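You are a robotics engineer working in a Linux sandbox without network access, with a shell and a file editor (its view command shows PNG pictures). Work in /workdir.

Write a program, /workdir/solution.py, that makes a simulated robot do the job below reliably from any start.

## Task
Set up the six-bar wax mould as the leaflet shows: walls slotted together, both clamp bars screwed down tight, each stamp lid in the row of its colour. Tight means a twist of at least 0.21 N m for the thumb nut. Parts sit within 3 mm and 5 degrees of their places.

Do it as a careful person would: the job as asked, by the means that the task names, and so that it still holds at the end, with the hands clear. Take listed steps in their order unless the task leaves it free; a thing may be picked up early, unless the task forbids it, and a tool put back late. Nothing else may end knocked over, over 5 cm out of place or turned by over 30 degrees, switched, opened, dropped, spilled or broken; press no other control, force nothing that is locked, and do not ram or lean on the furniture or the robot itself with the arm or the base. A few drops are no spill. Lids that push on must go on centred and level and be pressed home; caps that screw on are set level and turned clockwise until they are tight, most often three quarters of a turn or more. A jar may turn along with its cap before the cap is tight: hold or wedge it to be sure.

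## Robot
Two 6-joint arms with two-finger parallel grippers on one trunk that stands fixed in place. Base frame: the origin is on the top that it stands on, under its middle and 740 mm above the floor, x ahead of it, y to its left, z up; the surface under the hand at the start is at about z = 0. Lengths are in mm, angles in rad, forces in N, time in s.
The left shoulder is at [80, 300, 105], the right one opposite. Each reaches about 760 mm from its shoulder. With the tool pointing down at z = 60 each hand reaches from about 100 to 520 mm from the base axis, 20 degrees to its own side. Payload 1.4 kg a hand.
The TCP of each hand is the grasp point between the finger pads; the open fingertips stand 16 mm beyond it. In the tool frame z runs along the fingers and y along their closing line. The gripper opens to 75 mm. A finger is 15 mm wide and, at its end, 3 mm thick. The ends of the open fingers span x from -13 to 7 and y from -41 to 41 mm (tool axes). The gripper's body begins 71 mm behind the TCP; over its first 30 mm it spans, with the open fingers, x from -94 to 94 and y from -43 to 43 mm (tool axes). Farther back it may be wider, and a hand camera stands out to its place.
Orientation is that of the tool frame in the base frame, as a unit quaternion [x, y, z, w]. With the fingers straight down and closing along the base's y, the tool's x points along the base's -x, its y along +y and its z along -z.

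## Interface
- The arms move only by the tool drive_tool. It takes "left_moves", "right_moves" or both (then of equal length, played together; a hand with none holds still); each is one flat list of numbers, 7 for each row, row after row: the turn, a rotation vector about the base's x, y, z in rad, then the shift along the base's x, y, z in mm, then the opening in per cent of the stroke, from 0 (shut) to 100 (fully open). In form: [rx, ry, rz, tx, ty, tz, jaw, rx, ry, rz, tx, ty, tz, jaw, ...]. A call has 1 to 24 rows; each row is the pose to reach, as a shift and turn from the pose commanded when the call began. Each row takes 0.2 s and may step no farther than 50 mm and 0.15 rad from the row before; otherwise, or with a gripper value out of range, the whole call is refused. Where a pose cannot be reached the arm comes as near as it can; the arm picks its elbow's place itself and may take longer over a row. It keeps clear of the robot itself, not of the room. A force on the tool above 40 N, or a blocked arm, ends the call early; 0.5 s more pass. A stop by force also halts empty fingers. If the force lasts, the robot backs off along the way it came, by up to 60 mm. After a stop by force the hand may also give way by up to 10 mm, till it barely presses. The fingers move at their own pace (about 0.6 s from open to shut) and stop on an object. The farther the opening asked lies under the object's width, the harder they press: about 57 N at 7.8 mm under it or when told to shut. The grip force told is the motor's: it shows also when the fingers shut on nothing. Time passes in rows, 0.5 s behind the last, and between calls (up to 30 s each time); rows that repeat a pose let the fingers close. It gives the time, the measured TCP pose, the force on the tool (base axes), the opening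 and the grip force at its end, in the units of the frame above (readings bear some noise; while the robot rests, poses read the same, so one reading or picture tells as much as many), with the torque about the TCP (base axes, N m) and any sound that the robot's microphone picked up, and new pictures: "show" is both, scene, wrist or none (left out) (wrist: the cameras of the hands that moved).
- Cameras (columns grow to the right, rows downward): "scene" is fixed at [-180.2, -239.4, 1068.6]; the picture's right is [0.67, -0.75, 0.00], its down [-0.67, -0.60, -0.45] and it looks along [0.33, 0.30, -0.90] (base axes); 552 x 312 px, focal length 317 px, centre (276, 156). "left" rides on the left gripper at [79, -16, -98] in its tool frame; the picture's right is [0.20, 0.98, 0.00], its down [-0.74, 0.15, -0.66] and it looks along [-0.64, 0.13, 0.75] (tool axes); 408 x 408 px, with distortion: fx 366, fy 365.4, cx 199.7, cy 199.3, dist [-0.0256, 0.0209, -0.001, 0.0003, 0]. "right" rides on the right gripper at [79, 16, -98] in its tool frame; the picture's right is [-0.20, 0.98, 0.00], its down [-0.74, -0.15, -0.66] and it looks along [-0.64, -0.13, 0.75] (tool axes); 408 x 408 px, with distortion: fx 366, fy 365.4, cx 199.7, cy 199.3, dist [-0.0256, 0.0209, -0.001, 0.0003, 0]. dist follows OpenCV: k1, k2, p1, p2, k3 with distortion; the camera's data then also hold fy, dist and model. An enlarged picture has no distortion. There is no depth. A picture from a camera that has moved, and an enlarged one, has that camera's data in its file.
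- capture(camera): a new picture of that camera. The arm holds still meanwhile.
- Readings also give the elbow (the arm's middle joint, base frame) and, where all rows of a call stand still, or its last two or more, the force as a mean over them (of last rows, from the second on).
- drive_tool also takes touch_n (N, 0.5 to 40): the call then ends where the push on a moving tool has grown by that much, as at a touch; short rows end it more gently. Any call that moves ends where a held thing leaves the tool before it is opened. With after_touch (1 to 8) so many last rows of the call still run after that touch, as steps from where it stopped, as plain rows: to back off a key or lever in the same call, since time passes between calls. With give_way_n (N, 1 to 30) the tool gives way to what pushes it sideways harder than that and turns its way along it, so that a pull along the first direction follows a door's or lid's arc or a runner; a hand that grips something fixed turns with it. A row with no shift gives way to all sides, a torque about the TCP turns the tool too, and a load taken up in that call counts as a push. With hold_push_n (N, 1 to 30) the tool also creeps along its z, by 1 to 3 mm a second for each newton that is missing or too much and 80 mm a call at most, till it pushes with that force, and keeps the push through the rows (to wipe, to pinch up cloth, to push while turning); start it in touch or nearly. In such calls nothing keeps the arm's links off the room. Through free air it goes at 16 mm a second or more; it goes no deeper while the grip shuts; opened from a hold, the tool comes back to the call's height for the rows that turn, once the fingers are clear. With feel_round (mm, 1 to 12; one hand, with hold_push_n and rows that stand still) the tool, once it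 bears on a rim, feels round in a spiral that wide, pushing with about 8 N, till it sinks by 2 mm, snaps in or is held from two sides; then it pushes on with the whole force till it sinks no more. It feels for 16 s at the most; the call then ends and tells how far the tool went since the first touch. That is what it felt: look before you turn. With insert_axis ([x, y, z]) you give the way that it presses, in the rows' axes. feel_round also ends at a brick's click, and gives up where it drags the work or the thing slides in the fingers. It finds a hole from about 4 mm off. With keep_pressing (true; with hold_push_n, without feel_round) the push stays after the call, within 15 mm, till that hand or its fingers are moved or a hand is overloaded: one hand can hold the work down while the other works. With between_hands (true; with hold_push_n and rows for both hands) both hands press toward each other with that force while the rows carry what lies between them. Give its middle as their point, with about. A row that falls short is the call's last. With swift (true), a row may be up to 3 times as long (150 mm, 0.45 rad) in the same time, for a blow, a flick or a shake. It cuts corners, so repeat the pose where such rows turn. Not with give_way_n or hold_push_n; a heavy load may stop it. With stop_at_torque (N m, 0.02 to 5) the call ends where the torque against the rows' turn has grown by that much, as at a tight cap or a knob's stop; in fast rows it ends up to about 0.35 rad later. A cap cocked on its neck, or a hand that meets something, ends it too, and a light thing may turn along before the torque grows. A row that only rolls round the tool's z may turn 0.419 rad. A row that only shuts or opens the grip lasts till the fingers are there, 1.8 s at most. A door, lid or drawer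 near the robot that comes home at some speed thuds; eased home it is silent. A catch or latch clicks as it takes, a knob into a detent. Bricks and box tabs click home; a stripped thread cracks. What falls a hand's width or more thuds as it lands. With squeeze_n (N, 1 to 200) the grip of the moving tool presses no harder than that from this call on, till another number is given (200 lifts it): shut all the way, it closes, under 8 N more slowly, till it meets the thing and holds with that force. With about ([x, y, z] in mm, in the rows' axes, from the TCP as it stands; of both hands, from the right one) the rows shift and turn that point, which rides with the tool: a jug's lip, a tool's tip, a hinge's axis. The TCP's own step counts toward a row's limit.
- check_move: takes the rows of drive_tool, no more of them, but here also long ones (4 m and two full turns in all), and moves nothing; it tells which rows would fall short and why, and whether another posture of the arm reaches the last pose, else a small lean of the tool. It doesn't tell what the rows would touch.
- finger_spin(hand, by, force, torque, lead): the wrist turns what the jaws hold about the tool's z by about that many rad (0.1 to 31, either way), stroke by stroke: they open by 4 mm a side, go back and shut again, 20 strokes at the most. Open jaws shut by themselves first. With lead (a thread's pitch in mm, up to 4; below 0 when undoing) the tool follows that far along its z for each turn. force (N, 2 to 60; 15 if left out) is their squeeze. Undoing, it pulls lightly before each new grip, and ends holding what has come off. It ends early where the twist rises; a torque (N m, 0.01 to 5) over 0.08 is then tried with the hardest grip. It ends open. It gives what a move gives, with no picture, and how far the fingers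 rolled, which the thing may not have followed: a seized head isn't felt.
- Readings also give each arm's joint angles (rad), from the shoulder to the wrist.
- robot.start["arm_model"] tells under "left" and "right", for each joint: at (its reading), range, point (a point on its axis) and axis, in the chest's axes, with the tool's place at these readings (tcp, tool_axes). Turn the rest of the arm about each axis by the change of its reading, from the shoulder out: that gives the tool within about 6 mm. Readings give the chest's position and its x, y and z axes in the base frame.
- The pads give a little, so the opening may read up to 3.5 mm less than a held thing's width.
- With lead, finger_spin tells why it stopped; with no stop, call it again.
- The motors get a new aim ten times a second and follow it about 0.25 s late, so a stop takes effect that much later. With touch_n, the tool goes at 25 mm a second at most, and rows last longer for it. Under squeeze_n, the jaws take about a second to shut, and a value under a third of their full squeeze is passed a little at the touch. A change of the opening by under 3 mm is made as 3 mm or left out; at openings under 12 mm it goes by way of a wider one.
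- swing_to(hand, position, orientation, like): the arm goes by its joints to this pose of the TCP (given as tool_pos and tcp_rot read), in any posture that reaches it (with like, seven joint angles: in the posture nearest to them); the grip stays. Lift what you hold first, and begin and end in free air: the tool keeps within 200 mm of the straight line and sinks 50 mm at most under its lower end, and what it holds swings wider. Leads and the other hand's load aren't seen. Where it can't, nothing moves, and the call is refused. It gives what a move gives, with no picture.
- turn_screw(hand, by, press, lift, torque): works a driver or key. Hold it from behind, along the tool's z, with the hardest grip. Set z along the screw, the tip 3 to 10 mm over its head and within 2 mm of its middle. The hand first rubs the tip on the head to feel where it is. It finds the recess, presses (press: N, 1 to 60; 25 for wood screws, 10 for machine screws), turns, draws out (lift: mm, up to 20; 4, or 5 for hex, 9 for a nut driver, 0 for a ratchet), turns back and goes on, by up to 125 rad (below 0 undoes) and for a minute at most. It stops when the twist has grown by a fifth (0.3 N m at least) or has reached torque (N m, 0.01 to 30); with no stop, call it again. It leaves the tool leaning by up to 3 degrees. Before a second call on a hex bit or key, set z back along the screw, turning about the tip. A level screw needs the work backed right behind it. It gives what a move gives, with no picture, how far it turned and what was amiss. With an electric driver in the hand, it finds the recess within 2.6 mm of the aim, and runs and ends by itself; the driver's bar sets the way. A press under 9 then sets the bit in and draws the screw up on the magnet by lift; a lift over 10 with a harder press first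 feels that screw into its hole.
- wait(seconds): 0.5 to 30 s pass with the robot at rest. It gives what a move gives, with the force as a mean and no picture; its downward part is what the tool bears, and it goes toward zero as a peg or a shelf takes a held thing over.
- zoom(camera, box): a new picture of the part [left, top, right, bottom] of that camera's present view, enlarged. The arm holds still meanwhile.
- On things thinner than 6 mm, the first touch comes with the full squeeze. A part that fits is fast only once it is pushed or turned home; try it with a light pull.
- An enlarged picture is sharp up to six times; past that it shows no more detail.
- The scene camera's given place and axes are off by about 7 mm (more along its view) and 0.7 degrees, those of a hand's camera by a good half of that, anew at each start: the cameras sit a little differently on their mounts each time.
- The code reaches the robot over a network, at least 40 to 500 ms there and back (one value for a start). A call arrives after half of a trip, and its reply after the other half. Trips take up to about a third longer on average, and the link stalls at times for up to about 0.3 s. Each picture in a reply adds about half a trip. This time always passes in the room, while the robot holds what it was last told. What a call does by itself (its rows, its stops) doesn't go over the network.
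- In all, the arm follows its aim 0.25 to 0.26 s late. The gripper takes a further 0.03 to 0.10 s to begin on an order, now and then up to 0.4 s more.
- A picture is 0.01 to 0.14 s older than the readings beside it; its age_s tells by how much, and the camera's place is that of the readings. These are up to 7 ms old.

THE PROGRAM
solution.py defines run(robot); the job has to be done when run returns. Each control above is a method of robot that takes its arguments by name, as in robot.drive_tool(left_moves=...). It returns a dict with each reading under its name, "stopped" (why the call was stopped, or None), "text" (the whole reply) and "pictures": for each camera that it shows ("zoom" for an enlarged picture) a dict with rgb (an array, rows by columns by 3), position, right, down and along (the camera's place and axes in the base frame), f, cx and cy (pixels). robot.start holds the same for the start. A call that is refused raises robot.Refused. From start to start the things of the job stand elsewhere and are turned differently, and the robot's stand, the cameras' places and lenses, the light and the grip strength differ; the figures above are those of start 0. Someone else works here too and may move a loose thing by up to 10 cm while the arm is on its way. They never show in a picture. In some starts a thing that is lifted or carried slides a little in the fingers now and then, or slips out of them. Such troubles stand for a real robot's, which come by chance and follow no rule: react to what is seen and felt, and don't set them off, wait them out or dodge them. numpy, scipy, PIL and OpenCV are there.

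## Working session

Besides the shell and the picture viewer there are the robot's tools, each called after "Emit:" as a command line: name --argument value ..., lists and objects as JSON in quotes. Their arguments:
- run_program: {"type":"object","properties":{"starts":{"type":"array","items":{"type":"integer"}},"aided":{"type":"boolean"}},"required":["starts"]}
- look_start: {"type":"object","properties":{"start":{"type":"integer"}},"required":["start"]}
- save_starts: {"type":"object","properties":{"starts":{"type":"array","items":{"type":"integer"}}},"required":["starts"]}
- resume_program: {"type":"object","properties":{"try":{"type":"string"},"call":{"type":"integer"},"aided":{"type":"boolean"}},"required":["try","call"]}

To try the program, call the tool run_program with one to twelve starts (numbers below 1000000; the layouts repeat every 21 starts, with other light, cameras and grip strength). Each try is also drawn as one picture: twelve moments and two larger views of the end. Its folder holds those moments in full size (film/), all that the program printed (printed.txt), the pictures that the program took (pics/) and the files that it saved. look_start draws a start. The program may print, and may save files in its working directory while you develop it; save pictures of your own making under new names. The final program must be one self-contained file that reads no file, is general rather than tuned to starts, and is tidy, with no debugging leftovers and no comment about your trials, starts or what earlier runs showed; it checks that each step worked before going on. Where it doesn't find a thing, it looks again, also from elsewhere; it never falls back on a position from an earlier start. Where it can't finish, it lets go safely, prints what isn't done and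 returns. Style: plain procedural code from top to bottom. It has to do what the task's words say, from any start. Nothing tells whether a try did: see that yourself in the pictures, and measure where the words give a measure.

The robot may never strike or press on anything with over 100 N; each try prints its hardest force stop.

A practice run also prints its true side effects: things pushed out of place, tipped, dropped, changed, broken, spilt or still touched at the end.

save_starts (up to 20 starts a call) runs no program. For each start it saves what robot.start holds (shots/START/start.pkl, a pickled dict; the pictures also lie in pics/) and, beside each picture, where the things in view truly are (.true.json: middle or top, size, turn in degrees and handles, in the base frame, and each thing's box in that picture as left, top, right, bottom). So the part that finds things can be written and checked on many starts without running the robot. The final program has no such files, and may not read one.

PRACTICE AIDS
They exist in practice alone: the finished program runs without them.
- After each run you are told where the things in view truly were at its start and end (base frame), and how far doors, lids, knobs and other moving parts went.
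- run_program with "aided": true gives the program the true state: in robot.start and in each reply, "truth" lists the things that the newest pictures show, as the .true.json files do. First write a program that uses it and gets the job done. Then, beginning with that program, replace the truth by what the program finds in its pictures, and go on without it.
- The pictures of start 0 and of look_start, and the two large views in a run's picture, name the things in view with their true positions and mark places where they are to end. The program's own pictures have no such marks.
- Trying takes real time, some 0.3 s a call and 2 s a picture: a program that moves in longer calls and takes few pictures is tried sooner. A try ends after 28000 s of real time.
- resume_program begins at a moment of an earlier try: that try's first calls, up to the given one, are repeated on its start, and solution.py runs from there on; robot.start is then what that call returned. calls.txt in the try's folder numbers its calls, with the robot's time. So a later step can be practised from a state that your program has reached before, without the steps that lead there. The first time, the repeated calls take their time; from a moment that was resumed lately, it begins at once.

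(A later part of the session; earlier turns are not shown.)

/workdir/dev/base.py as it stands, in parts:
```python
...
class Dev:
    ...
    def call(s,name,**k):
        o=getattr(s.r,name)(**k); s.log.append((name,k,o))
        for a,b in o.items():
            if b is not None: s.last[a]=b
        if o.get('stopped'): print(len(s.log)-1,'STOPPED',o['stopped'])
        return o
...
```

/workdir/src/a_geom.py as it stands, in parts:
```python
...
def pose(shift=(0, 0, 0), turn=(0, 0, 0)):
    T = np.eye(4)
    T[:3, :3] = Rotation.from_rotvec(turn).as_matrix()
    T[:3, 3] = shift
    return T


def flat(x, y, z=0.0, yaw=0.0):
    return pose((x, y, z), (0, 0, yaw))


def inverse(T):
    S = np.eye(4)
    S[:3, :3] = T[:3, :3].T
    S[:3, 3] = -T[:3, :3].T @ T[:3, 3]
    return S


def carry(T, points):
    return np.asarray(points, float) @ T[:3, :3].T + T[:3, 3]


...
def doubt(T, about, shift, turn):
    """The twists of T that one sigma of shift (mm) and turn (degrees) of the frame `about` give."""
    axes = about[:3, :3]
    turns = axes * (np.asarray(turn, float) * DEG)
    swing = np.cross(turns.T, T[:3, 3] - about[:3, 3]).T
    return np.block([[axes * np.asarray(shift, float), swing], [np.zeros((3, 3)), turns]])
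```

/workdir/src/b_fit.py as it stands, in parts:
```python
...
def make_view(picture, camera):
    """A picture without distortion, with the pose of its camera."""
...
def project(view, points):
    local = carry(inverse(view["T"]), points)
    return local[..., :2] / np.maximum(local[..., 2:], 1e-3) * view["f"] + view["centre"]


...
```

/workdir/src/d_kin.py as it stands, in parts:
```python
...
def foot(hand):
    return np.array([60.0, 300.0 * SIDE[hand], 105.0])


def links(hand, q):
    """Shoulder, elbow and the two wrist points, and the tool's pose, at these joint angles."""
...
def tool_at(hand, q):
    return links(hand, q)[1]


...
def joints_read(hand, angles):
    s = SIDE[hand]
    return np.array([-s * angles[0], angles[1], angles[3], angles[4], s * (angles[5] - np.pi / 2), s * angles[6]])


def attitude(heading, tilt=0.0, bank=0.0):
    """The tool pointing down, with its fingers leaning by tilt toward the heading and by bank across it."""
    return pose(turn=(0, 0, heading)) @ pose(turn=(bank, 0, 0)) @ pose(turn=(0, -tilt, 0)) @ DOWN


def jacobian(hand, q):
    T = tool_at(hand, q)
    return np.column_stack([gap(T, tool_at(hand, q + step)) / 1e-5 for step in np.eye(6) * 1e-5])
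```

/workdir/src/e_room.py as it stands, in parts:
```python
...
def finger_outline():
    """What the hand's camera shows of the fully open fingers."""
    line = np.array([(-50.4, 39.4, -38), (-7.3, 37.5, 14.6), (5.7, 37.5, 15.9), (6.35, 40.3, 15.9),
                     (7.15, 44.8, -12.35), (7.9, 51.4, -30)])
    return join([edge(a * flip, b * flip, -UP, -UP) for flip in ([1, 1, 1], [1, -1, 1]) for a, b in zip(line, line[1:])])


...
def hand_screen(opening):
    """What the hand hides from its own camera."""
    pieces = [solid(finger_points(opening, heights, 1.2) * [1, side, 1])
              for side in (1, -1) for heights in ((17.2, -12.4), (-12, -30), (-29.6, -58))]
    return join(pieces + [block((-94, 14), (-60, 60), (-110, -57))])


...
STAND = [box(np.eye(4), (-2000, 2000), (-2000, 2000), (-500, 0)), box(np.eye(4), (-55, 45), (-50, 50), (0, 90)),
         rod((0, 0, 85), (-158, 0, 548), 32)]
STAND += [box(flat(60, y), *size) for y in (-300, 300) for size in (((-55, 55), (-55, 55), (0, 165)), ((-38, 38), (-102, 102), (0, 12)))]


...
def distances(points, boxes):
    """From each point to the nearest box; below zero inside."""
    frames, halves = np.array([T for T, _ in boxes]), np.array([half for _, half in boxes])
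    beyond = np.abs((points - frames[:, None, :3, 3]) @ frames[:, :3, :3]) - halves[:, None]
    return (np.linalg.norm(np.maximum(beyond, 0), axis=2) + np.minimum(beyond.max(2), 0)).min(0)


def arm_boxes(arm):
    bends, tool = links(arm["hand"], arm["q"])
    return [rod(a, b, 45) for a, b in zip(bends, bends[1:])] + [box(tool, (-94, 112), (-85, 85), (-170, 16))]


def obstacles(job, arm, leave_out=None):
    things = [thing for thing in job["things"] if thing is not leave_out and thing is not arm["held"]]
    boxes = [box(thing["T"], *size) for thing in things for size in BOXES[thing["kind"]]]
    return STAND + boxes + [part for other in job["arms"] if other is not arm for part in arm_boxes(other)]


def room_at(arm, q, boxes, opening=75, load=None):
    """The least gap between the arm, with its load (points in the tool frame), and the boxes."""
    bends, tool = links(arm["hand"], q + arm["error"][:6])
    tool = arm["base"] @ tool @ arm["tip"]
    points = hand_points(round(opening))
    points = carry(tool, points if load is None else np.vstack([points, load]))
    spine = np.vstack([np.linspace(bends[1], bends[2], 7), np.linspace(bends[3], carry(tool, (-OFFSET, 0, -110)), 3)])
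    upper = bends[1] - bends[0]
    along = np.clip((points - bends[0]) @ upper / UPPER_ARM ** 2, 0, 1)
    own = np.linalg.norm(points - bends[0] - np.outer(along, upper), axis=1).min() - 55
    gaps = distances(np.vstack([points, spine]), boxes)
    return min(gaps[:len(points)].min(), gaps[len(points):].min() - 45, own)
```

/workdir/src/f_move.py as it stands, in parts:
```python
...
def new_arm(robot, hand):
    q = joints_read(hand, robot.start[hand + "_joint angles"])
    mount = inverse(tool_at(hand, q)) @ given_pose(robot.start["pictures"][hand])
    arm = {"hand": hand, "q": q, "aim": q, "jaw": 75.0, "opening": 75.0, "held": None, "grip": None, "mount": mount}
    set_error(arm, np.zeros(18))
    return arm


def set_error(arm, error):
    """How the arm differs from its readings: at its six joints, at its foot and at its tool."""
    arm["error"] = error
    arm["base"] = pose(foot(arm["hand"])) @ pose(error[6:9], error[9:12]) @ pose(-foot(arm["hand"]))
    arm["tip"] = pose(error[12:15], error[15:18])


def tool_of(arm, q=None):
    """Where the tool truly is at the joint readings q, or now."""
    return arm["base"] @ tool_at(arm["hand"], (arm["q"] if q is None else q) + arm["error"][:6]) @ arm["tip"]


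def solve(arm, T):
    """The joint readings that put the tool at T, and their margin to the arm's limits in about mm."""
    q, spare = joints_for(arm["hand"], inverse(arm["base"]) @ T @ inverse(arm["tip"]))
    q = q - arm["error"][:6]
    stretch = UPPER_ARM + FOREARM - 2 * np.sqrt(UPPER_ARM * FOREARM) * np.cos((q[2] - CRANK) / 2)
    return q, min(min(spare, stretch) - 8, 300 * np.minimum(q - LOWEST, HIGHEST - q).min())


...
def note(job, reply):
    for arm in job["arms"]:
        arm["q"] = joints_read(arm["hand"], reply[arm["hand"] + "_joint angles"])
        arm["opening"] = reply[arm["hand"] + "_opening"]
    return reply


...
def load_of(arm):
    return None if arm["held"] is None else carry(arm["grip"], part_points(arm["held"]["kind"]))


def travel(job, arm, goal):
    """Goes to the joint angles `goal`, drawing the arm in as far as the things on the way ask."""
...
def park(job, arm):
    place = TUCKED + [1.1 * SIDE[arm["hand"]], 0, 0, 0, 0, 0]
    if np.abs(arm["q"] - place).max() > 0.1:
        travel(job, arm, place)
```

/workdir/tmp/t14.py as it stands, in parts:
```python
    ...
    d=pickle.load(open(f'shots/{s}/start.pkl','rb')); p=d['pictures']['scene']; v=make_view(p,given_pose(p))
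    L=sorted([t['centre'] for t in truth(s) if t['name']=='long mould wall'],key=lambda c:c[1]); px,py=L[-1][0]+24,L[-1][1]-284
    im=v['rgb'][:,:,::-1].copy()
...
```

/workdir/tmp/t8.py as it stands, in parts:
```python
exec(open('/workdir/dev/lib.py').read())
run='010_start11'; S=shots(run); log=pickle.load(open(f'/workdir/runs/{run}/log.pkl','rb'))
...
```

```bash
cd /workdir; cat > src/g_sight.py <<'E'


# ---------------------------------------------------------------- looking, and learning the arms' errors

ARM_DOUBT = np.array([0.5 * DEG] * 3 + [2.5 * DEG] * 3 + [2, 2, 5] + [0.2 * DEG] * 3 + [0.7] * 3 + [0.35 * DEG] * 3)
FINGERS = finger_outline()


def screens(job, arm):
    """What stands between a hand's camera and the table."""
    tool = tool_of(arm)
    bodies = [(hand_screen(round(arm["opening"])), tool)]
    if arm["held"] is not None:
        bodies.append((MODELS[arm["held"]["kind"]], tool @ arm["grip"]))
    others = [part for other in job["arms"] if other is not arm for part in arm_boxes(other)]
    return bodies + [(CUBE, T @ np.diag([*half, 1])) for T, half in []]


def look(job, arm):
    note(job, job["robot"].wait(seconds=0.5))
    picture = job["robot"].capture(camera=arm["hand"])["pictures"][arm["hand"]]
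    view = make_view(picture, tool_of(arm) @ arm["mount"])
    view["blind"] = [(hand_screen(round(arm["opening"])), tool_of(arm))]
    if arm["held"] is not None:
        view["blind"].append((MODELS[arm["held"]["kind"]], tool_of(arm) @ arm["grip"]))
    return view


def closer(job, arm, view, points):
    """An enlarged picture round these points, from where `view` was taken."""
    pixels = np.clip(project(view, points), 0, view["size"])
    side = np.clip(np.ptp(pixels, axis=0).max() + 24, 90, view["size"].min())
    corner = np.clip((pixels.min(0) + pixels.max(0) - side) / 2, 0, view["size"] - side)
    box = [int(number) for number in (*corner, *(corner + side))]
    picture = job["robot"].zoom(camera=arm["hand"], box=box)["pictures"]["zoom"]
    return dict(make_view(picture, view["T"]), blind=view["blind"])


def find_mount(job, arm):
    """Places the camera on the hand by where it shows the open fingers."""
    picture = job["robot"].capture(camera=arm["hand"])["pictures"][arm["hand"]]
    found = fit([make_view(picture, arm["mount"])], FINGERS, np.eye(4), doubt(np.eye(4), arm["mount"], [4] * 3, [0.25] * 3))
    if found["met"] > 0.88:
        arm["mount"] = inverse(found["T"]) @ arm["mount"]
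    return found["met"] > 0.88


def plate_seen(arm, view, errors, index):
    """Where the plate would seem to be in this view, if the errors were these."""
    other = dict(arm)
    set_error(other, errors[3 + 18 * index:21 + 18 * index])
    return view["T"] @ inverse(tool_of(other) @ arm["mount"]) @ flat(errors[0], errors[1], 0, errors[2])


def sight_mould(job, arm, views, guess=None, loose=1.0):
    """Fits the mould in these views and learns from it. Returns the fit, or None if it is poor."""
    index, errors = HANDS.index(arm["hand"]), job["errors"]
    expected = plate_seen(arm, views[0], errors, index)
    effect = np.column_stack([gap(expected, plate_seen(arm, views[0], errors + step, index)) / 1e-5
                              for step in np.eye(len(errors)) * 1e-5])
    stray = doubt(expected, tool_of(arm), [1.0] * 3, [0.25] * 3)
    doubts = np.hstack([effect @ np.linalg.cholesky(job["scatter"]), stray]) * loose
    if guess is not None:
        expected, doubts = guess, doubt(guess, guess, [8, 8, 10], [3, 3, 2])
    found = fit(views, job["mould"], expected, doubts)
    found["effect"], found["noise"] = effect, stray @ stray.T + 4 * found["cov"]
    return found


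def learn(job, arm, found):
    """One Kalman step on the arms' errors and the plate's place, from a sighting of the mould."""
    effect, scatter = found["effect"], job["scatter"]
    gain = scatter @ effect.T @ np.linalg.inv(effect @ scatter @ effect.T + found["noise"])
    job["errors"] = job["errors"] + gain @ gap(job["plate"], found["T"])
    scatter = scatter - gain @ effect @ scatter
    job["scatter"] = (scatter + scatter.T) / 2
    job["plate"] = flat(*job["errors"][:2], 0, job["errors"][2])
    for index, each in enumerate(job["arms"]):
        set_error(each, job["errors"][3 + 18 * index:21 + 18 * index])


def viewpoints(job, arm, target, distance, steepest=90):
    """Free joint angles from which the camera shows the target between the fingers, steep views first."""
    options = []
    for slope, bearing, roll in product((90, 75, 60, 45), range(0, 360, 30), range(-120, 121, 30)):
        if slope <= steepest and (slope < 90 or roll == 0):
            camera = pose(target) @ attitude(bearing * DEG, (90 - slope) * DEG) @ pose(turn=(0, 0, (90 + roll) * DEG))
            camera = camera @ pose((0, 0, -distance), (-0.15, 0, 0))
            q, spare = solve(arm, camera @ inverse(arm["mount"]))
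            if spare > 0:
                options.append(((90 - slope) / 25 + 0.3 * np.abs(q - arm["q"]).sum() + 0.5 * abs(q[4]), q))
    boxes = obstacles(job, arm)
    for _, q in sorted(options, key=lambda option: option[0]):
        if room_at(arm, q, boxes, arm["opening"], load_of(arm)) > 45:
            yield q
E
cat > tmp/t16.py <<'E'
import sys,time; sys.path.insert(0,'dev')
from lib import *
class R: start=pickle.load(open('shots/0/start.pkl','rb'))
job={'arms':[new_arm(R,h) for h in HANDS],'things':[]}
for a in job['arms']: a['q']=TUCKED+[1.1*SIDE[a['hand']],0,0,0,0,0]; print(tool_of(a)[:3,3])
a=job['arms'][0]
for d in (330,400,460):
  for y in (-100,100,300,550,800):
    s=''
    for x in (60,300,560):
        t=time.time(); q=next(viewpoints(job,a,(x,y,0),d),None)
        if q is None: s+=' none'.ljust(62); continue
        C=tool_of(a,q)@a['mount']; r=np.array([x,y,0])-C[:3,3]
        s+=' %s %2.0f %s'%(q,np.degrees(np.arcsin(-r[2]/d)),tool_of(a,q)[:3,3].round())
    print(d,y,s,'%.2f'%(time.time()-t))
E
python3 tmp/t16.py
```

```text
[190.54 556.49 232.4 ]
[ 190.54 -556.49  232.4 ]
330 -100  [-1.21  0.32  1.33  1.38 -0.56  1.56] 90 [ 73. -92. 204.] [-0.88  0.27  1.38  1.13 -0.33  1.72] 75 [254. -87. 199.] [-0.46  0.8   0.74  1.07 -0.52  1.91] 75 [514. -59. 195.] 0.03
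330 100  [-1.68 -0.62  2.05  1.45 -0.09  1.41] 60 [-15. 152. 183.] [-0.23 -0.1   1.8   1.29 -0.55  1.64] 90 [299. 115. 204.] [-0.14  0.55  1.05  1.2  -0.53  1.52] 75 [507. 115. 197.] 0.03
330 300  none                                                          [ 0.57 -0.56  2.11  1.3  -0.5   1.92] 90 [287. 307. 204.] [ 0.13  0.41  1.2   1.17 -0.32  1.75] 75 [526. 267. 199.] 0.03
330 550  [ 2.1  -0.53  2.1   1.26 -0.49  1.96] 90 [ 53. 537. 204.] [ 1.2  -0.04  1.75  1.21 -0.53  1.79] 90 [285. 549. 204.] [ 0.64  0.49  1.16  1.03 -0.42  1.79] 75 [520. 511. 197.] 0.03
330 800  [ 1.7   0.41  1.2   1.17 -0.32  1.75] 75 [ 93. 766. 199.] [ 1.34  0.57  1.03  1.16 -0.49  1.62] 75 [285. 747. 197.] [0.71 0.81 0.78 0.88 0.01 1.51] 45 [547. 661. 149.] 0.04
400 -100  [-1.08 -0.05  1.61  1.32 -0.69  1.43] 75 [ 73. -21. 263.] [-0.79  0.15  1.33  1.26 -0.48  1.66] 75 [246. -51. 265.] [-0.69  0.34  1.3   0.77 -0.14  1.96] 60 [422. -85. 237.] 0.04
400 100  none                                                          [-0.61 -0.32  1.68  1.35 -0.24  1.96] 75 [238.  79. 267.] [-0.46  0.28  1.19  1.15 -0.1   1.72] 60 [440.  46. 241.] 0.04
400 300  none                                                          none                                                          [ 0.21  0.27  1.18  1.26 -0.46  1.7 ] 75 [491. 277. 265.] 0.04
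400 550  [ 2.11 -0.89  2.05  1.42 -0.49  1.95] 75 [ 88. 476. 263.] [ 1.01 -0.41  1.82  1.2  -0.34  1.95] 75 [285. 478. 265.] [ 0.63  0.51  0.85  1.31 -0.41  1.81] 75 [511. 496. 265.] 0.04
400 800  [ 1.78  0.27  1.18  1.26 -0.46  1.7 ] 75 [ 83. 731. 265.] [ 1.02  0.37  1.08  1.18 -0.06  1.8 ] 60 [354. 680. 241.] [ 0.91  0.71  0.73  1.16 -0.41  0.9 ] 45 [454. 643. 199.] 0.04
460 -100  [-1.26 -0.4   1.71  1.45 -0.02 -1.45] 45 [167. 100. 246.] [-1.11 -0.06  1.37  1.42  0.34 -1.66] 60 [287.  60. 293.] [-0.44  0.12  1.51  0.71 -0.55  1.9 ] 60 [416.  -2. 286.] 0.04
460 100  none                                                          none                                                          [-0.21 -0.05  1.51  1.06 -0.45  1.57] 60 [392. 115. 289.] 0.04
460 300  none                                                          none                                                          [ 0.05 -0.24  1.68  0.99 -0.29  1.79] 60 [407. 229. 289.] 0.04
460 550  none                                                          [ 0.64 -0.42  1.6   1.45 -0.13  1.67] 60 [287. 389. 293.] [ 0.45 -0.03  1.51  0.93 -0.21  1.88] 60 [463. 412. 289.] 0.03
460 800  [ 1.49  0.07  1.23  1.43  0.35 -1.64] 60 [ -9. 655. 293.] [ 1.23 -0.02  1.49  1.01 -0.37  1.68] 60 [285. 632. 289.] [ 0.89  0.55  0.82  1.23 -0.41  0.92] 45 [433. 606. 241.] 0.03
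```

```bash
cd /workdir; python3 - <<'E'
p='/workdir/src/g_sight.py'; s=open(p).read()
a=s.index('def screens'); b=s.index('def look')
s=s[:a]+s[b:]
s=s.replace("def viewpoints(job, arm, target, distance, steepest=90):","def viewpoints(job, arm, target, distances=(380, 330, 280), steepest=90):")
s=s.replace("for slope, bearing, roll in product((90, 75, 60, 45), range(0, 360, 30), range(-120, 121, 30)):","for distance, slope, bearing, roll in product(distances, (90, 75, 60, 45), range(0, 360, 30), range(-120, 121, 30)):")
s=s.replace("options.append(((90 - slope) / 25 + 0.3 * np.abs(q - arm[\"q\"]).sum() + 0.5 * abs(q[4]), q))","cost = (90 - slope) / 25 + abs(distance - distances[0]) / 50 + 0.3 * np.abs(q - arm[\"q\"]).sum()\n                options.append((cost, q))")
open(p,'w').write(s)
E
cat > dev/rec.py <<'E'
"""Development wrapper: records every call."""
import pickle
class Rec:
    def __init__(s,robot): s.r=robot; s.start=robot.start; s.Refused=robot.Refused; s.n=0; s.truth={}; s.note(robot.start); s.last=robot.start
    def note(s,o):
        s.seen=o.get('truth') or []
        if isinstance(s.seen,dict): s.seen=s.seen.get('things',s.seen)
    def __getattr__(s,name):
        f=getattr(s.r,name)
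        def g(**k):
            s.n+=1; o=f(**k); s.last=o
            if o.get('truth') is not None: s.note(o)
            if o.get('stopped'): print(s.n,'STOPPED',name,o['stopped'])
            return o
        return g
E
cat > solution.py <<'E'
import sys; sys.path.insert(0,'/workdir/dev')
from lib import *
from rec import Rec
import json
def run(robot):
    robot=Rec(robot)
    L=sorted([t['centre'] for t in robot.seen if t['name']=='long mould wall'],key=lambda c:c[1])
    px,py=L[-1][0]+24,round((L[-1][1]-284)/50)*50
    job={'robot':robot,'arms':[new_arm(robot,h) for h in HANDS],'plate':flat(px,py),'mould':MODELS['plate']}
    job['errors']=np.r_[px,py,0,np.zeros(36)]; job['scatter']=np.diag(np.r_[20,20,2*DEG,ARM_DOUBT,ARM_DOUBT]**2)
    job['things']=[{'kind':'plate','T':job['plate']}]+[{'kind':'leaflet','T':pose((px+130,py+y,0),(0,30*DEG,0))} for y in (-400,0,400)]
    out=[]
    for a in job['arms']:
        print('mount',find_mount(job,a),a['mount'][:3,3]); park(job,a)
    for a in job['arms']:
        ts=[(px,py),(px-30,py+50),(px+20,py-80)]+[(x,py+y) for k,y in enumerate(range(-600,601,200)) for x in (px-320,px-80,px+150)[::1-2*(k%2)] if (py+y>50)==(a['hand']=='left')]
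        for k,(x,y) in enumerate(ts):
            q=next(viewpoints(job,a,(x,y,0)),None)
            if q is None: print('no view',a['hand'],x,y); continue
            ok=travel(job,a,q); v=look(job,a); tr=robot.seen
            f=sight_mould(job,a,[v]); g=gap(job['plate'],f['T'])
            if f['count']>60 or not ok: print(a['hand'],x,y,ok,'met %.2f n %d off %.1f'%(f['met'],f['count'],f['off']),g[:3],g[3:]/DEG)
            if f['met']>0.75 and f['count']>100: learn(job,a,f)
            out.append(dict(hand=a['hand'],rgb=v['rgb'],f=v['f'],centre=v['centre'],T0=v['T'],q=a['q'],truth=tr,target=(x,y)))
        park(job,a)
    for o in out:
        a=job['arms'][HANDS.index(o['hand'])]; o['tool']=tool_of(a,o['q']); o['T']=o['tool']@a['mount']; o['plate']=job['plate']; o['true_plate']=(px,py)
    print(job['plate'][:2,3],job['errors'][3:9]/DEG,job['errors'][9:12],job['errors'][21:27]/DEG,job['errors'][27:30])
    pickle.dump(out,open('views.pkl','wb'))
E
```

```text
(no output)
```

Emit:
run_program --starts '[0]' --aided true

```text
start 0: the program ran to its end; ended at 110 s after 76 calls; force stops 0; side effects: none; picture: runs/012_start0/film.png
truly, at the start (base frame, mm): long mould wall middle [376.0, 412.0, 21.0], turned 0.0 degrees; long mould wall middle [376.0, 448.0, 21.0], turned 0.0 degrees; long mould wall middle [376.0, 484.0, 21.0], turned 0.0 degrees; short mould wall middle [195.0, 479.0, 14.0], turned 90.0 degrees; short mould wall middle [524.0, 248.0, 14.0], turned -86.0 degrees; short mould wall middle [376.0, 592.0, 18.0], turned 0.0 degrees; short mould wall middle [425.0, 728.0, 14.0], turned -38.0 degrees; clamp bar middle [207.0, 194.0, 6.0], turned -92.0 degrees; clamp bar middle [254.0, 187.0, 6.0], turned -90.0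 degrees; stamp lid middle [465.0, -47.0, 16.0], turned -87.0 degrees; stamp lid middle [120.0, 108.0, 16.0], turned -74.0 degrees; stamp lid middle [308.0, -273.0, 16.0], turned 102.0 degrees; stamp lid middle [71.0, -137.0, 16.0], turned -152.0 degrees; stamp lid middle [339.0, -57.0, 16.0], turned -62.0 degrees; stamp lid middle [576.0, -173.0, 16.0], turned -131.0 degrees; thumb nut middle [417.0, -143.0, 9.0], turned 167.0 degrees
truly, at the end (base frame, mm): long mould wall middle [376.0, 412.0, 21.0], turned 0.0 degrees; long mould wall middle [376.0, 448.0, 21.0], turned 0.0 degrees; long mould wall middle [376.0, 484.0, 21.0], turned 0.0 degrees; short mould wall middle [195.0, 479.0, 14.0], turned 90.0 degrees; short mould wall middle [524.0, 248.0, 14.0], turned -86.0 degrees; short mould wall middle [376.0, 592.0, 18.0], turned 0.0 degrees; short mould wall middle [425.0, 728.0, 14.0], turned -38.0 degrees; clamp bar middle [207.0, 194.0, 6.0], turned -92.0 degrees; clamp bar middle [254.0, 187.0, 6.0], turned -90.0 degrees; stamp lid middle [465.0, -47.0, 16.0], turned -87.0 degrees; stamp lid middle [120.0, 108.0, 16.0], turned -74.0 degrees; stamp lid middle [308.0, -273.0, 16.0], turned 102.0 degrees; stamp lid middle [71.0, -137.0, 16.0], turned -152.0 degrees; stamp lid middle [339.0, -57.0, 16.0], turned -62.0 degrees; stamp lid middle [576.0, -173.0, 16.0], turned -131.0 degrees; thumb nut middle [417.0, -143.0, 9.0], turned 167.0 degrees
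mount True [ 80.37 -15.7  -97.27]
mount True [ 75.89  13.5  -98.38]
left 400.0 200 True met 0.96 n 808 off 1.6 [12.61  1.54  7.16] [ 0.17 -3.78  0.6 ]
left 370.0 250 True met 0.98 n 699 off 2.0 [ 1.96  3.4  -0.08] [0.3  0.29 0.24]
left 420.0 120 True met 0.94 n 592 off 1.1 [ 0.37 -1.06  0.3 ] [-0.04  0.22 -0.14]
left 550.0 200 True met 0.95 n 405 off 1.9 [ 2.63  1.94 -0.09] [ 0.29 -0.28  0.19]
left 320.0 200 True met 0.94 n 757 off 1.4 [-0.43  1.85 -0.86] [0.12 0.3  0.14]
no view left 80.0 200
no view left 80.0 400
left 320.0 400 True met 0.97 n 340 off 1.1 [1.11 1.64 0.46] [ 0.14 -0.25  0.16]
left 550.0 400 True met 0.99 n 222 off 1.3 [ 0.76  1.94 -0.48] [ 0.16 -0.13  0.13]
right 400.0 200 True met 0.83 n 780 off 1.9 [15.81 15.17 13.71] [ 3.1  -0.49 -2.09]
right 370.0 250 True met 0.86 n 666 off 2.2 [ 0.55  2.41 -2.38] [ 0.1  -0.14 -0.18]
right 420.0 120 True met 0.84 n 658 off 2.3 [ 2.38 -3.66 -0.55] [-0.42 -0.34 -0.35]
no view right 80.0 -400
no view right 80.0 -200
right 320.0 0 True met 0.81 n 377 off 1.9 [ 0.41 -0.71 -2.32] [-0.13  0.24 -0.41]
right 550.0 0 True met 0.93 n 199 off 3.7 [0.2 0.9 7.8] [ 0.48  0.36 -0.07]
[385.39 201.02] [ 0.13  0.05  0.2   3.84 -0.07 -0.88] [ 0.71 -0.06 -2.13] [0.28 0.16 0.02 3.25 0.13 2.92] [-0.56  0.04  2.11]
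```

```bash
cd /workdir; cat tmp/t6.py | head -40; python3 -c "
import pickle
F=pickle.load(open('tmp/fits.pkl','rb')); print(type(F),len(F)); k=F[0] if isinstance(F,list) else next(iter(F.items())); print(str(k)[:900])"
```

```text
exec(open('/workdir/dev/lib.py').read())
res=pickle.load(open('/workdir/tmp/fits.pkl','rb')); D={}
for run in res:
    for s,r,Tc in res[run]:
        T=toolT(s['last'],s['cam'])
        v=make_view(s['pic'],given_pose(s['pic'])); v['blind']=[(rough_fingers(75),T)]
        G=flat(400,0)
        r=fit([v],MODELS['plate'],G,doubt(G,T@pose((-20,0,-100)),[5,5,5],[2,2,2]))
        D.setdefault((run,s['cam']),[]).append(dict(T=T,cam=v['T'],rel=inverse(r['T'])@v['T'],q=s['last'][s['cam']+'_joint angles'],F=s['last'][s['cam']+'_wrist_force'],M=s['last'][s['cam']+'_moment'],cov=r['cov'],P=r['T'],met=r['met'],model=s['last']['arm_model'][s['cam']],chest=s['last']['chest position'],axes=s['last']['chest axes']))
pickle.dump(D,open('/workdir/tmp/D.pkl','wb'))
for k,d in D.items(): print(k,np.mean([x['met'] for x in d]),(inverse(d[0]['T'])@d[0]['cam']).round(3)[:3].tolist(),d[0]['chest'],d[-1]['chest'],d[-1]['axes'])
<class 'dict'> 2
('009_start11', [({'i': 3, 'cam': 'left', 'zoom': False, 'pic': {'position': array([221.3, 152.2, 230.9]), 'right': array([ 0.0757,  0.9971, -0.0089]), 'down': array([ 0.7966, -0.0551,  0.6019]), 'along': array([ 0.5996, -0.0527, -0.7986]), 'f': 366.0, 'cx': 199.7, 'cy': 199.3, 'fy': 365.4, 'dist': array([-0.0256,  0.0209, -0.001 ,  0.0003,  0.    ]), 'model': 'radial', 'age_s': 0.036, 'rgb': array([[[ 44,  41,  36],
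        [ 47,  44,  39],
        [ 52,  49,  44],
        ...,
        [118,  95,  78],
        [120,  95,  79],
        [120,  97,  80]],

       [[ 56,  53,  46],
        [ 47,  45,  38],
        [ 43,  41,  34],
        ...,
        [118,  94,  77],
        [119,  95,  78],
        [119,  96,  79]],

       [[ 61,  61,  51],
        [ 57,  58,  49],
        [ 56,  57,  47],
        ...,
        [117,  94,  77],
        [118,  95,  77],
        [118,  96,  78]],

       ..
```

```bash
cd /workdir; cat > tmp/t17.py <<'E'
import sys,time; sys.path.insert(0,'dev')
from lib import *
D=pickle.load(open('tmp/D.pkl','rb')); NOM=pickle.load(open('tmp/nom.pkl','rb'))
for (run,h),d in D.items():
    st=pickle.load(open(f'runs/{run}/log.pkl','rb'))[0][2]
    I=np.eye(4); r=fit([make_view(st['pictures'][h],NOM[h])],FINGERS,I,doubt(I,NOM[h],[4]*3,[.25]*3)); mount=inverse(r['T'])@NOM[h]
    d=[x for x in d if x['met']>0.85]
    Q=[joints_read(h,x['q']) for x in d]; TT=[flat(400,0)@x['rel']@inverse(mount) for x in d]
    print(run,h,len(d),'q sd',np.std(Q,0))
    E=np.array([gap(tool_at(h,q),T) for q,T in zip(Q,TT)]); print('  raw',E[:,:3].mean(0),E[:,:3].std(0),E[:,3:].mean(0)/DEG,E[:,3:].std(0)/DEG)
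    Js=[jacobian(h,q) for q in Q]; Ts=[tool_at(h,q) for q in Q]
    B=[doubt(T,pose(foot(h)),[1]*3,[1/DEG]*3) for T in Ts]; L=[doubt(T,T,[1]*3,[1/DEG]*3) for T in Ts]
    W=np.array([1,1,1,230,230,230.])
    for name,sel in (('joints',list(range(6))),('joints+bz',list(range(6))+[8]),('joints+base',list(range(9))),('joints+base+tool',list(range(18))),('joints+toolshift',list(range(6))+[12,13,14]),('tool',list(range(12,18)))):
        A=np.vstack([np.hstack([j,b,l])[:,sel]*W[:,None] for j,b,l in zip(Js,B,L)]); y=(E*W).ravel()
        sc=np.array([.05]*6+[20]*3+[.005]*3+[20]*3+[.05]*3)[sel]
        x=np.linalg.solve(A.T@A+np.diag(1/sc**2),A.T@y); res=(y-A@x).reshape(-1,6)/W
        u=np.array([1/DEG]*6+[1]*3+[1/DEG]*3+[1]*3+[1/DEG]*3)[sel]
        print('  %-17s'%name,np.sqrt((res**2).mean(0))*[1,1,1,57,57,57],(x*u).round(1).tolist())
E
python3 tmp/t17.py
```

```text
009_start11 left 60 q sd [0.24 0.23 0.28 0.21 0.22 0.9 ]
  raw [-1.33  1.48 -2.67] [0.9  1.75 1.4 ] [ 1.08  0.7  -1.81] [0.67 0.59 0.21]
  joints            [1.11 1.01 1.22 0.3  0.41 0.2 ] [0.1, 0.6, -0.2, 0.7, -0.4, -2.0]
  joints+bz         [1.1  1.03 1.22 0.3  0.41 0.2 ] [0.1, 0.6, -0.3, 0.8, -0.4, -2.0, -0.4]
  joints+base       [1.03 1.05 1.21 0.24 0.33 0.19] [0.8, 0.5, -0.1, 0.6, -0.5, -2.8, -3.1, -3.7, -0.1]
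  joints+base+tool  [0.69 0.67 0.62 0.16 0.14 0.15] [0.4, 0.3, 0.3, 0.5, -1.2, -1.1, 1.4, -0.1, -3.1, 0.5, -0.7, 0.0, -0.9, 0.5, -2.4, -0.3, 0.3, 1.1]
  joints+toolshift  [0.89 0.88 1.26 0.29 0.4  0.21] [0.1, 0.5, 0.4, 0.2, -0.4, -2.1, -1.1, -0.8, -2.0]
  tool              [1.93 1.81 1.39 0.58 0.54 0.2 ] [1.6, 1.1, 2.1, -0.3, 0.9, 2.1]
009_start11 right 60 q sd [0.21 0.27 0.26 0.16 0.23 0.81]
  raw [ 1.7  -9.77 -5.12] [2.68 3.45 2.23] [-3.42  1.83 -0.87] [0.43 0.61 0.27]
  joints            [1.65 3.8  2.73 0.22 0.32 0.19] [-0.6, 1.9, -1.6, 3.1, -1.7, 0.1]
  joints+bz         [1.65 3.81 2.73 0.22 0.32 0.19] [-0.6, 1.9, -1.5, 3.0, -1.7, 0.1, 0.4]
  joints+base       [0.91 2.83 0.91 0.21 0.32 0.19] [-0.1, -0.2, -0.0, 3.8, -1.8, -0.5, 11.1, 3.6, -5.1]
  joints+base+tool  [0.73 2.48 0.75 0.19 0.2  0.19] [0.3, -0.8, 0.4, 3.5, -1.2, -0.5, 15.1, 1.1, -10.3, -0.6, 0.0, 0.0, -0.9, 0.8, -6.5, 0.4, -0.0, 0.5]
  joints+toolshift  [1.57 3.6  2.25 0.22 0.31 0.19] [-0.5, 1.5, -0.5, 2.5, -1.7, -0.0, -3.0, -1.2, -1.7]
  tool              [6.11 6.3  1.9  1.94 1.91 0.39] [5.1, -5.7, 3.0, 1.1, 2.6, 0.9]
009_start7 left 56 q sd [0.22 0.22 0.27 0.21 0.21 0.89]
  raw [-4.14 -4.44 -0.78] [1.19 1.27 1.75] [-0.62 -0.79  0.8 ] [0.22 0.43 0.17]
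  joints            [1.31 1.46 2.02 0.34 0.54 0.21] [-1.0, -0.8, 1.1, -1.2, 0.3, 1.7]
  joints+bz         [1.23 1.52 2.   0.35 0.54 0.21] [-1.0, -0.7, 0.4, -0.5, 0.3, 1.6, -3.3]
  joints+base       [1.05 1.07 1.28 0.21 0.33 0.17] [0.6, 0.5, -0.2, -1.4, 0.0, 0.1, -11.4, -2.5, 0.7]
  joints+base+tool  [0.68 0.66 0.65 0.13 0.16 0.15] [0.3, 0.3, 0.0, -1.5, -0.8, 0.3, -7.5, 0.7, -2.7, 0.6, -0.7, 0.0, -0.8, -0.4, -2.5, -0.2, 0.3, -0.3]
  joints+toolshift  [1.28 1.23 2.02 0.32 0.51 0.21] [-0.8, -0.7, 1.9, -2.0, 0.3, 1.5, -0.2, -1.1, -3.8]
  tool              [2.55 3.08 1.85 0.54 0.8  0.19] [1.3, -4.7, 0.0, -0.2, -0.5, -0.8]
009_start7 right 60 q sd [0.21 0.27 0.26 0.16 0.23 0.82]
  raw [-2.16 -7.26 -3.42] [1.63 2.21 1.67] [-1.04  2.48 -1.84] [0.53 0.51 0.2 ]
  joints            [1.28 2.05 1.6  0.19 0.24 0.14] [-1.0, 0.8, -0.4, 2.1, 0.5, -1.0]
  joints+bz         [1.29 1.94 1.65 0.2  0.24 0.14] [-1.0, 0.9, -1.4, 3.0, 0.5, -1.0, -3.9]
  joints+base       [0.79 0.9  1.09 0.24 0.2  0.14] [-0.3, -0.2, -0.4, 3.1, 0.4, -1.7, 7.2, -0.7, -5.5]
  joints+base+tool  [0.57 0.74 0.61 0.16 0.16 0.13] [-0.1, 0.0, -0.2, 2.9, 1.0, -1.0, 9.5, -3.6, -7.0, -0.4, -0.5, -0.0, -0.8, 1.0, -2.5, 0.2, -0.1, 1.0]
  joints+toolshift  [1.25 1.71 1.33 0.2  0.23 0.14] [-0.9, 0.5, 0.1, 1.9, 0.5, -1.1, -1.7, -1.2, -0.0]
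  tool              [4.2  4.86 1.77 1.4  1.26 0.24] [5.3, -2.1, 1.5, -0.3, 1.6, 2.2]
```

```bash
cd /workdir; python3 - <<'E'
p='/workdir/src/g_sight.py'; s=open(p).read()
s=s.replace("[2, 2, 5] + [0.2 * DEG] * 3 + [0.7] * 3 + [0.35 * DEG] * 3","[10, 10, 6] + [0.6 * DEG] * 3 + [1, 1, 2] + [0.4 * DEG] * 3")
open(p,'w').write(s)
p='/workdir/src/e_room.py'; s=open(p).read()
s=s.replace("""STAND += [box(flat(60, y), *size) for y in (-300, 300) for size in (((-55, 55), (-55, 55), (0, 165)), ((-38, 38), (-102, 102), (0, 12)))]
""","""PEDESTAL = [((-52, 52), (-52, 52), (-105, 60)), ((-38, 38), (-102, 102), (-105, -95))]
""")
s=s.replace("""def arm_boxes(arm):
    bends, tool = links(arm["hand"], arm["q"])
""","""def body_of(arm, q):
    \"\"\"Where the arm's joints and its tool truly are at the joint readings q.\"\"\"
    bends, tool = links(arm["hand"], q + arm["error"][:6])
    return carry(arm["base"], bends), arm["base"] @ tool @ arm["tip"]


def arm_boxes(arm):
    bends, tool = body_of(arm, arm["q"])
""")
s=s.replace("""    return STAND + boxes""","""    boxes += [box(each["base"] @ pose(foot(each["hand"])), *size) for each in job["arms"] for size in PEDESTAL]
    return STAND + boxes""")
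s=s.replace("""    bends, tool = links(arm["hand"], q + arm["error"][:6])
    tool = arm["base"] @ tool @ arm["tip"]
    points = hand""","""    bends, tool = body_of(arm, q)
    points = hand""")
open(p,'w').write(s)
p='/workdir/src/f_move.py'; s=open(p).read()
s=s.replace("""    return arm["base"] @ tool_at(arm["hand"], (arm["q"] if q is None else q) + arm["error"][:6]) @ arm["tip"]""","""    return body_of(arm, arm["q"] if q is None else q)[1]""")
open(p,'w').write(s)
p='/workdir/solution.py'; s=open(p).read()
a=s.index("        ts=["); b=s.index("        for k,(x,y)")
s=s[:a]+"""        sg=SIDE[a['hand']]; f0=foot(a['hand'])
        ring=lambda r,bs:[(f0[0]+r*np.cos(b*DEG),f0[1]+sg*r*np.sin(b*DEG)) for b in bs]
        ts=[(px,py),(px-30,py+50),(px+20,py-80)]+[t for t in ring(460,range(-48,100,24))+ring(230,range(135,-136,-45)) if t[0]>px-500 and abs(t[1]-py)<720]
"""+s[b:]
s=s.replace("if f['count']>60 or not ok: print","if (f['count']>100 and (f['met']<0.8 or f['off']>4)) or not ok: print")
s=s.replace("print('mount',find_mount(job,a),a['mount'][:3,3]);","find_mount(job,a) or print('NO MOUNT');")
s=s.replace("    print(job['plate'][:2,3],","    0 and print(job['plate'][:2,3],")
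s=s.replace("L=sorted([t['centre'] for t in robot.seen if t['name']=='long mould wall'],key=lambda c:c[1])","L=sorted([t['centre'] for t in robot.seen if t['name']=='long mould wall'],key=lambda c:c[1])")
open(p,'w').write(s)
E
python3 - <<'E'
import json
for s in range(21):
    T={}
    for ss in (s,s+21):
      if ss<40:
        for c in ['scene','left','right']:
            for t in json.load(open(f'/workdir/shots/{ss}/pics/000_{c}.true.json'))['things']: T[(t['name'],tuple(t['centre']))]=t
    L=sorted([k[1] for k in T if k[0]=='long mould wall'],key=lambda c:c[1])
    print(s,(L[-1][0]+24,L[-1][1]-284),len(T),end='; ')
E
```

```text
0 (400.0, 200.0) 16; 1 (400.0, 0.0) 16; 2 (400.0, 200.0) 17; 3 (400.0, 200.0) 16; 4 (400.0, 0.0) 16; 5 (400.0, 0.0) 18; 6 (400.0, 0.0) 16; 7 (400.0, 0.0) 17; 8 (400.0, 200.0) 16; 9 (400.0, 0.0) 16; 10 (400.0, 200.0) 17; 11 (400.0, 0.0) 16; 12 (400.0, 0.0) 16; 13 (350.0, 150.0) 16; 14 (400.0, 0.0) 16; 15 (400.0, 200.0) 17; 16 (400.0, 0.0) 16; 17 (300.0, 0.0) 17; 18 (400.0, 300.0) 16; 19 (400.0, 200.0) 16; 20 (400.0, 0.0) 16; 
```

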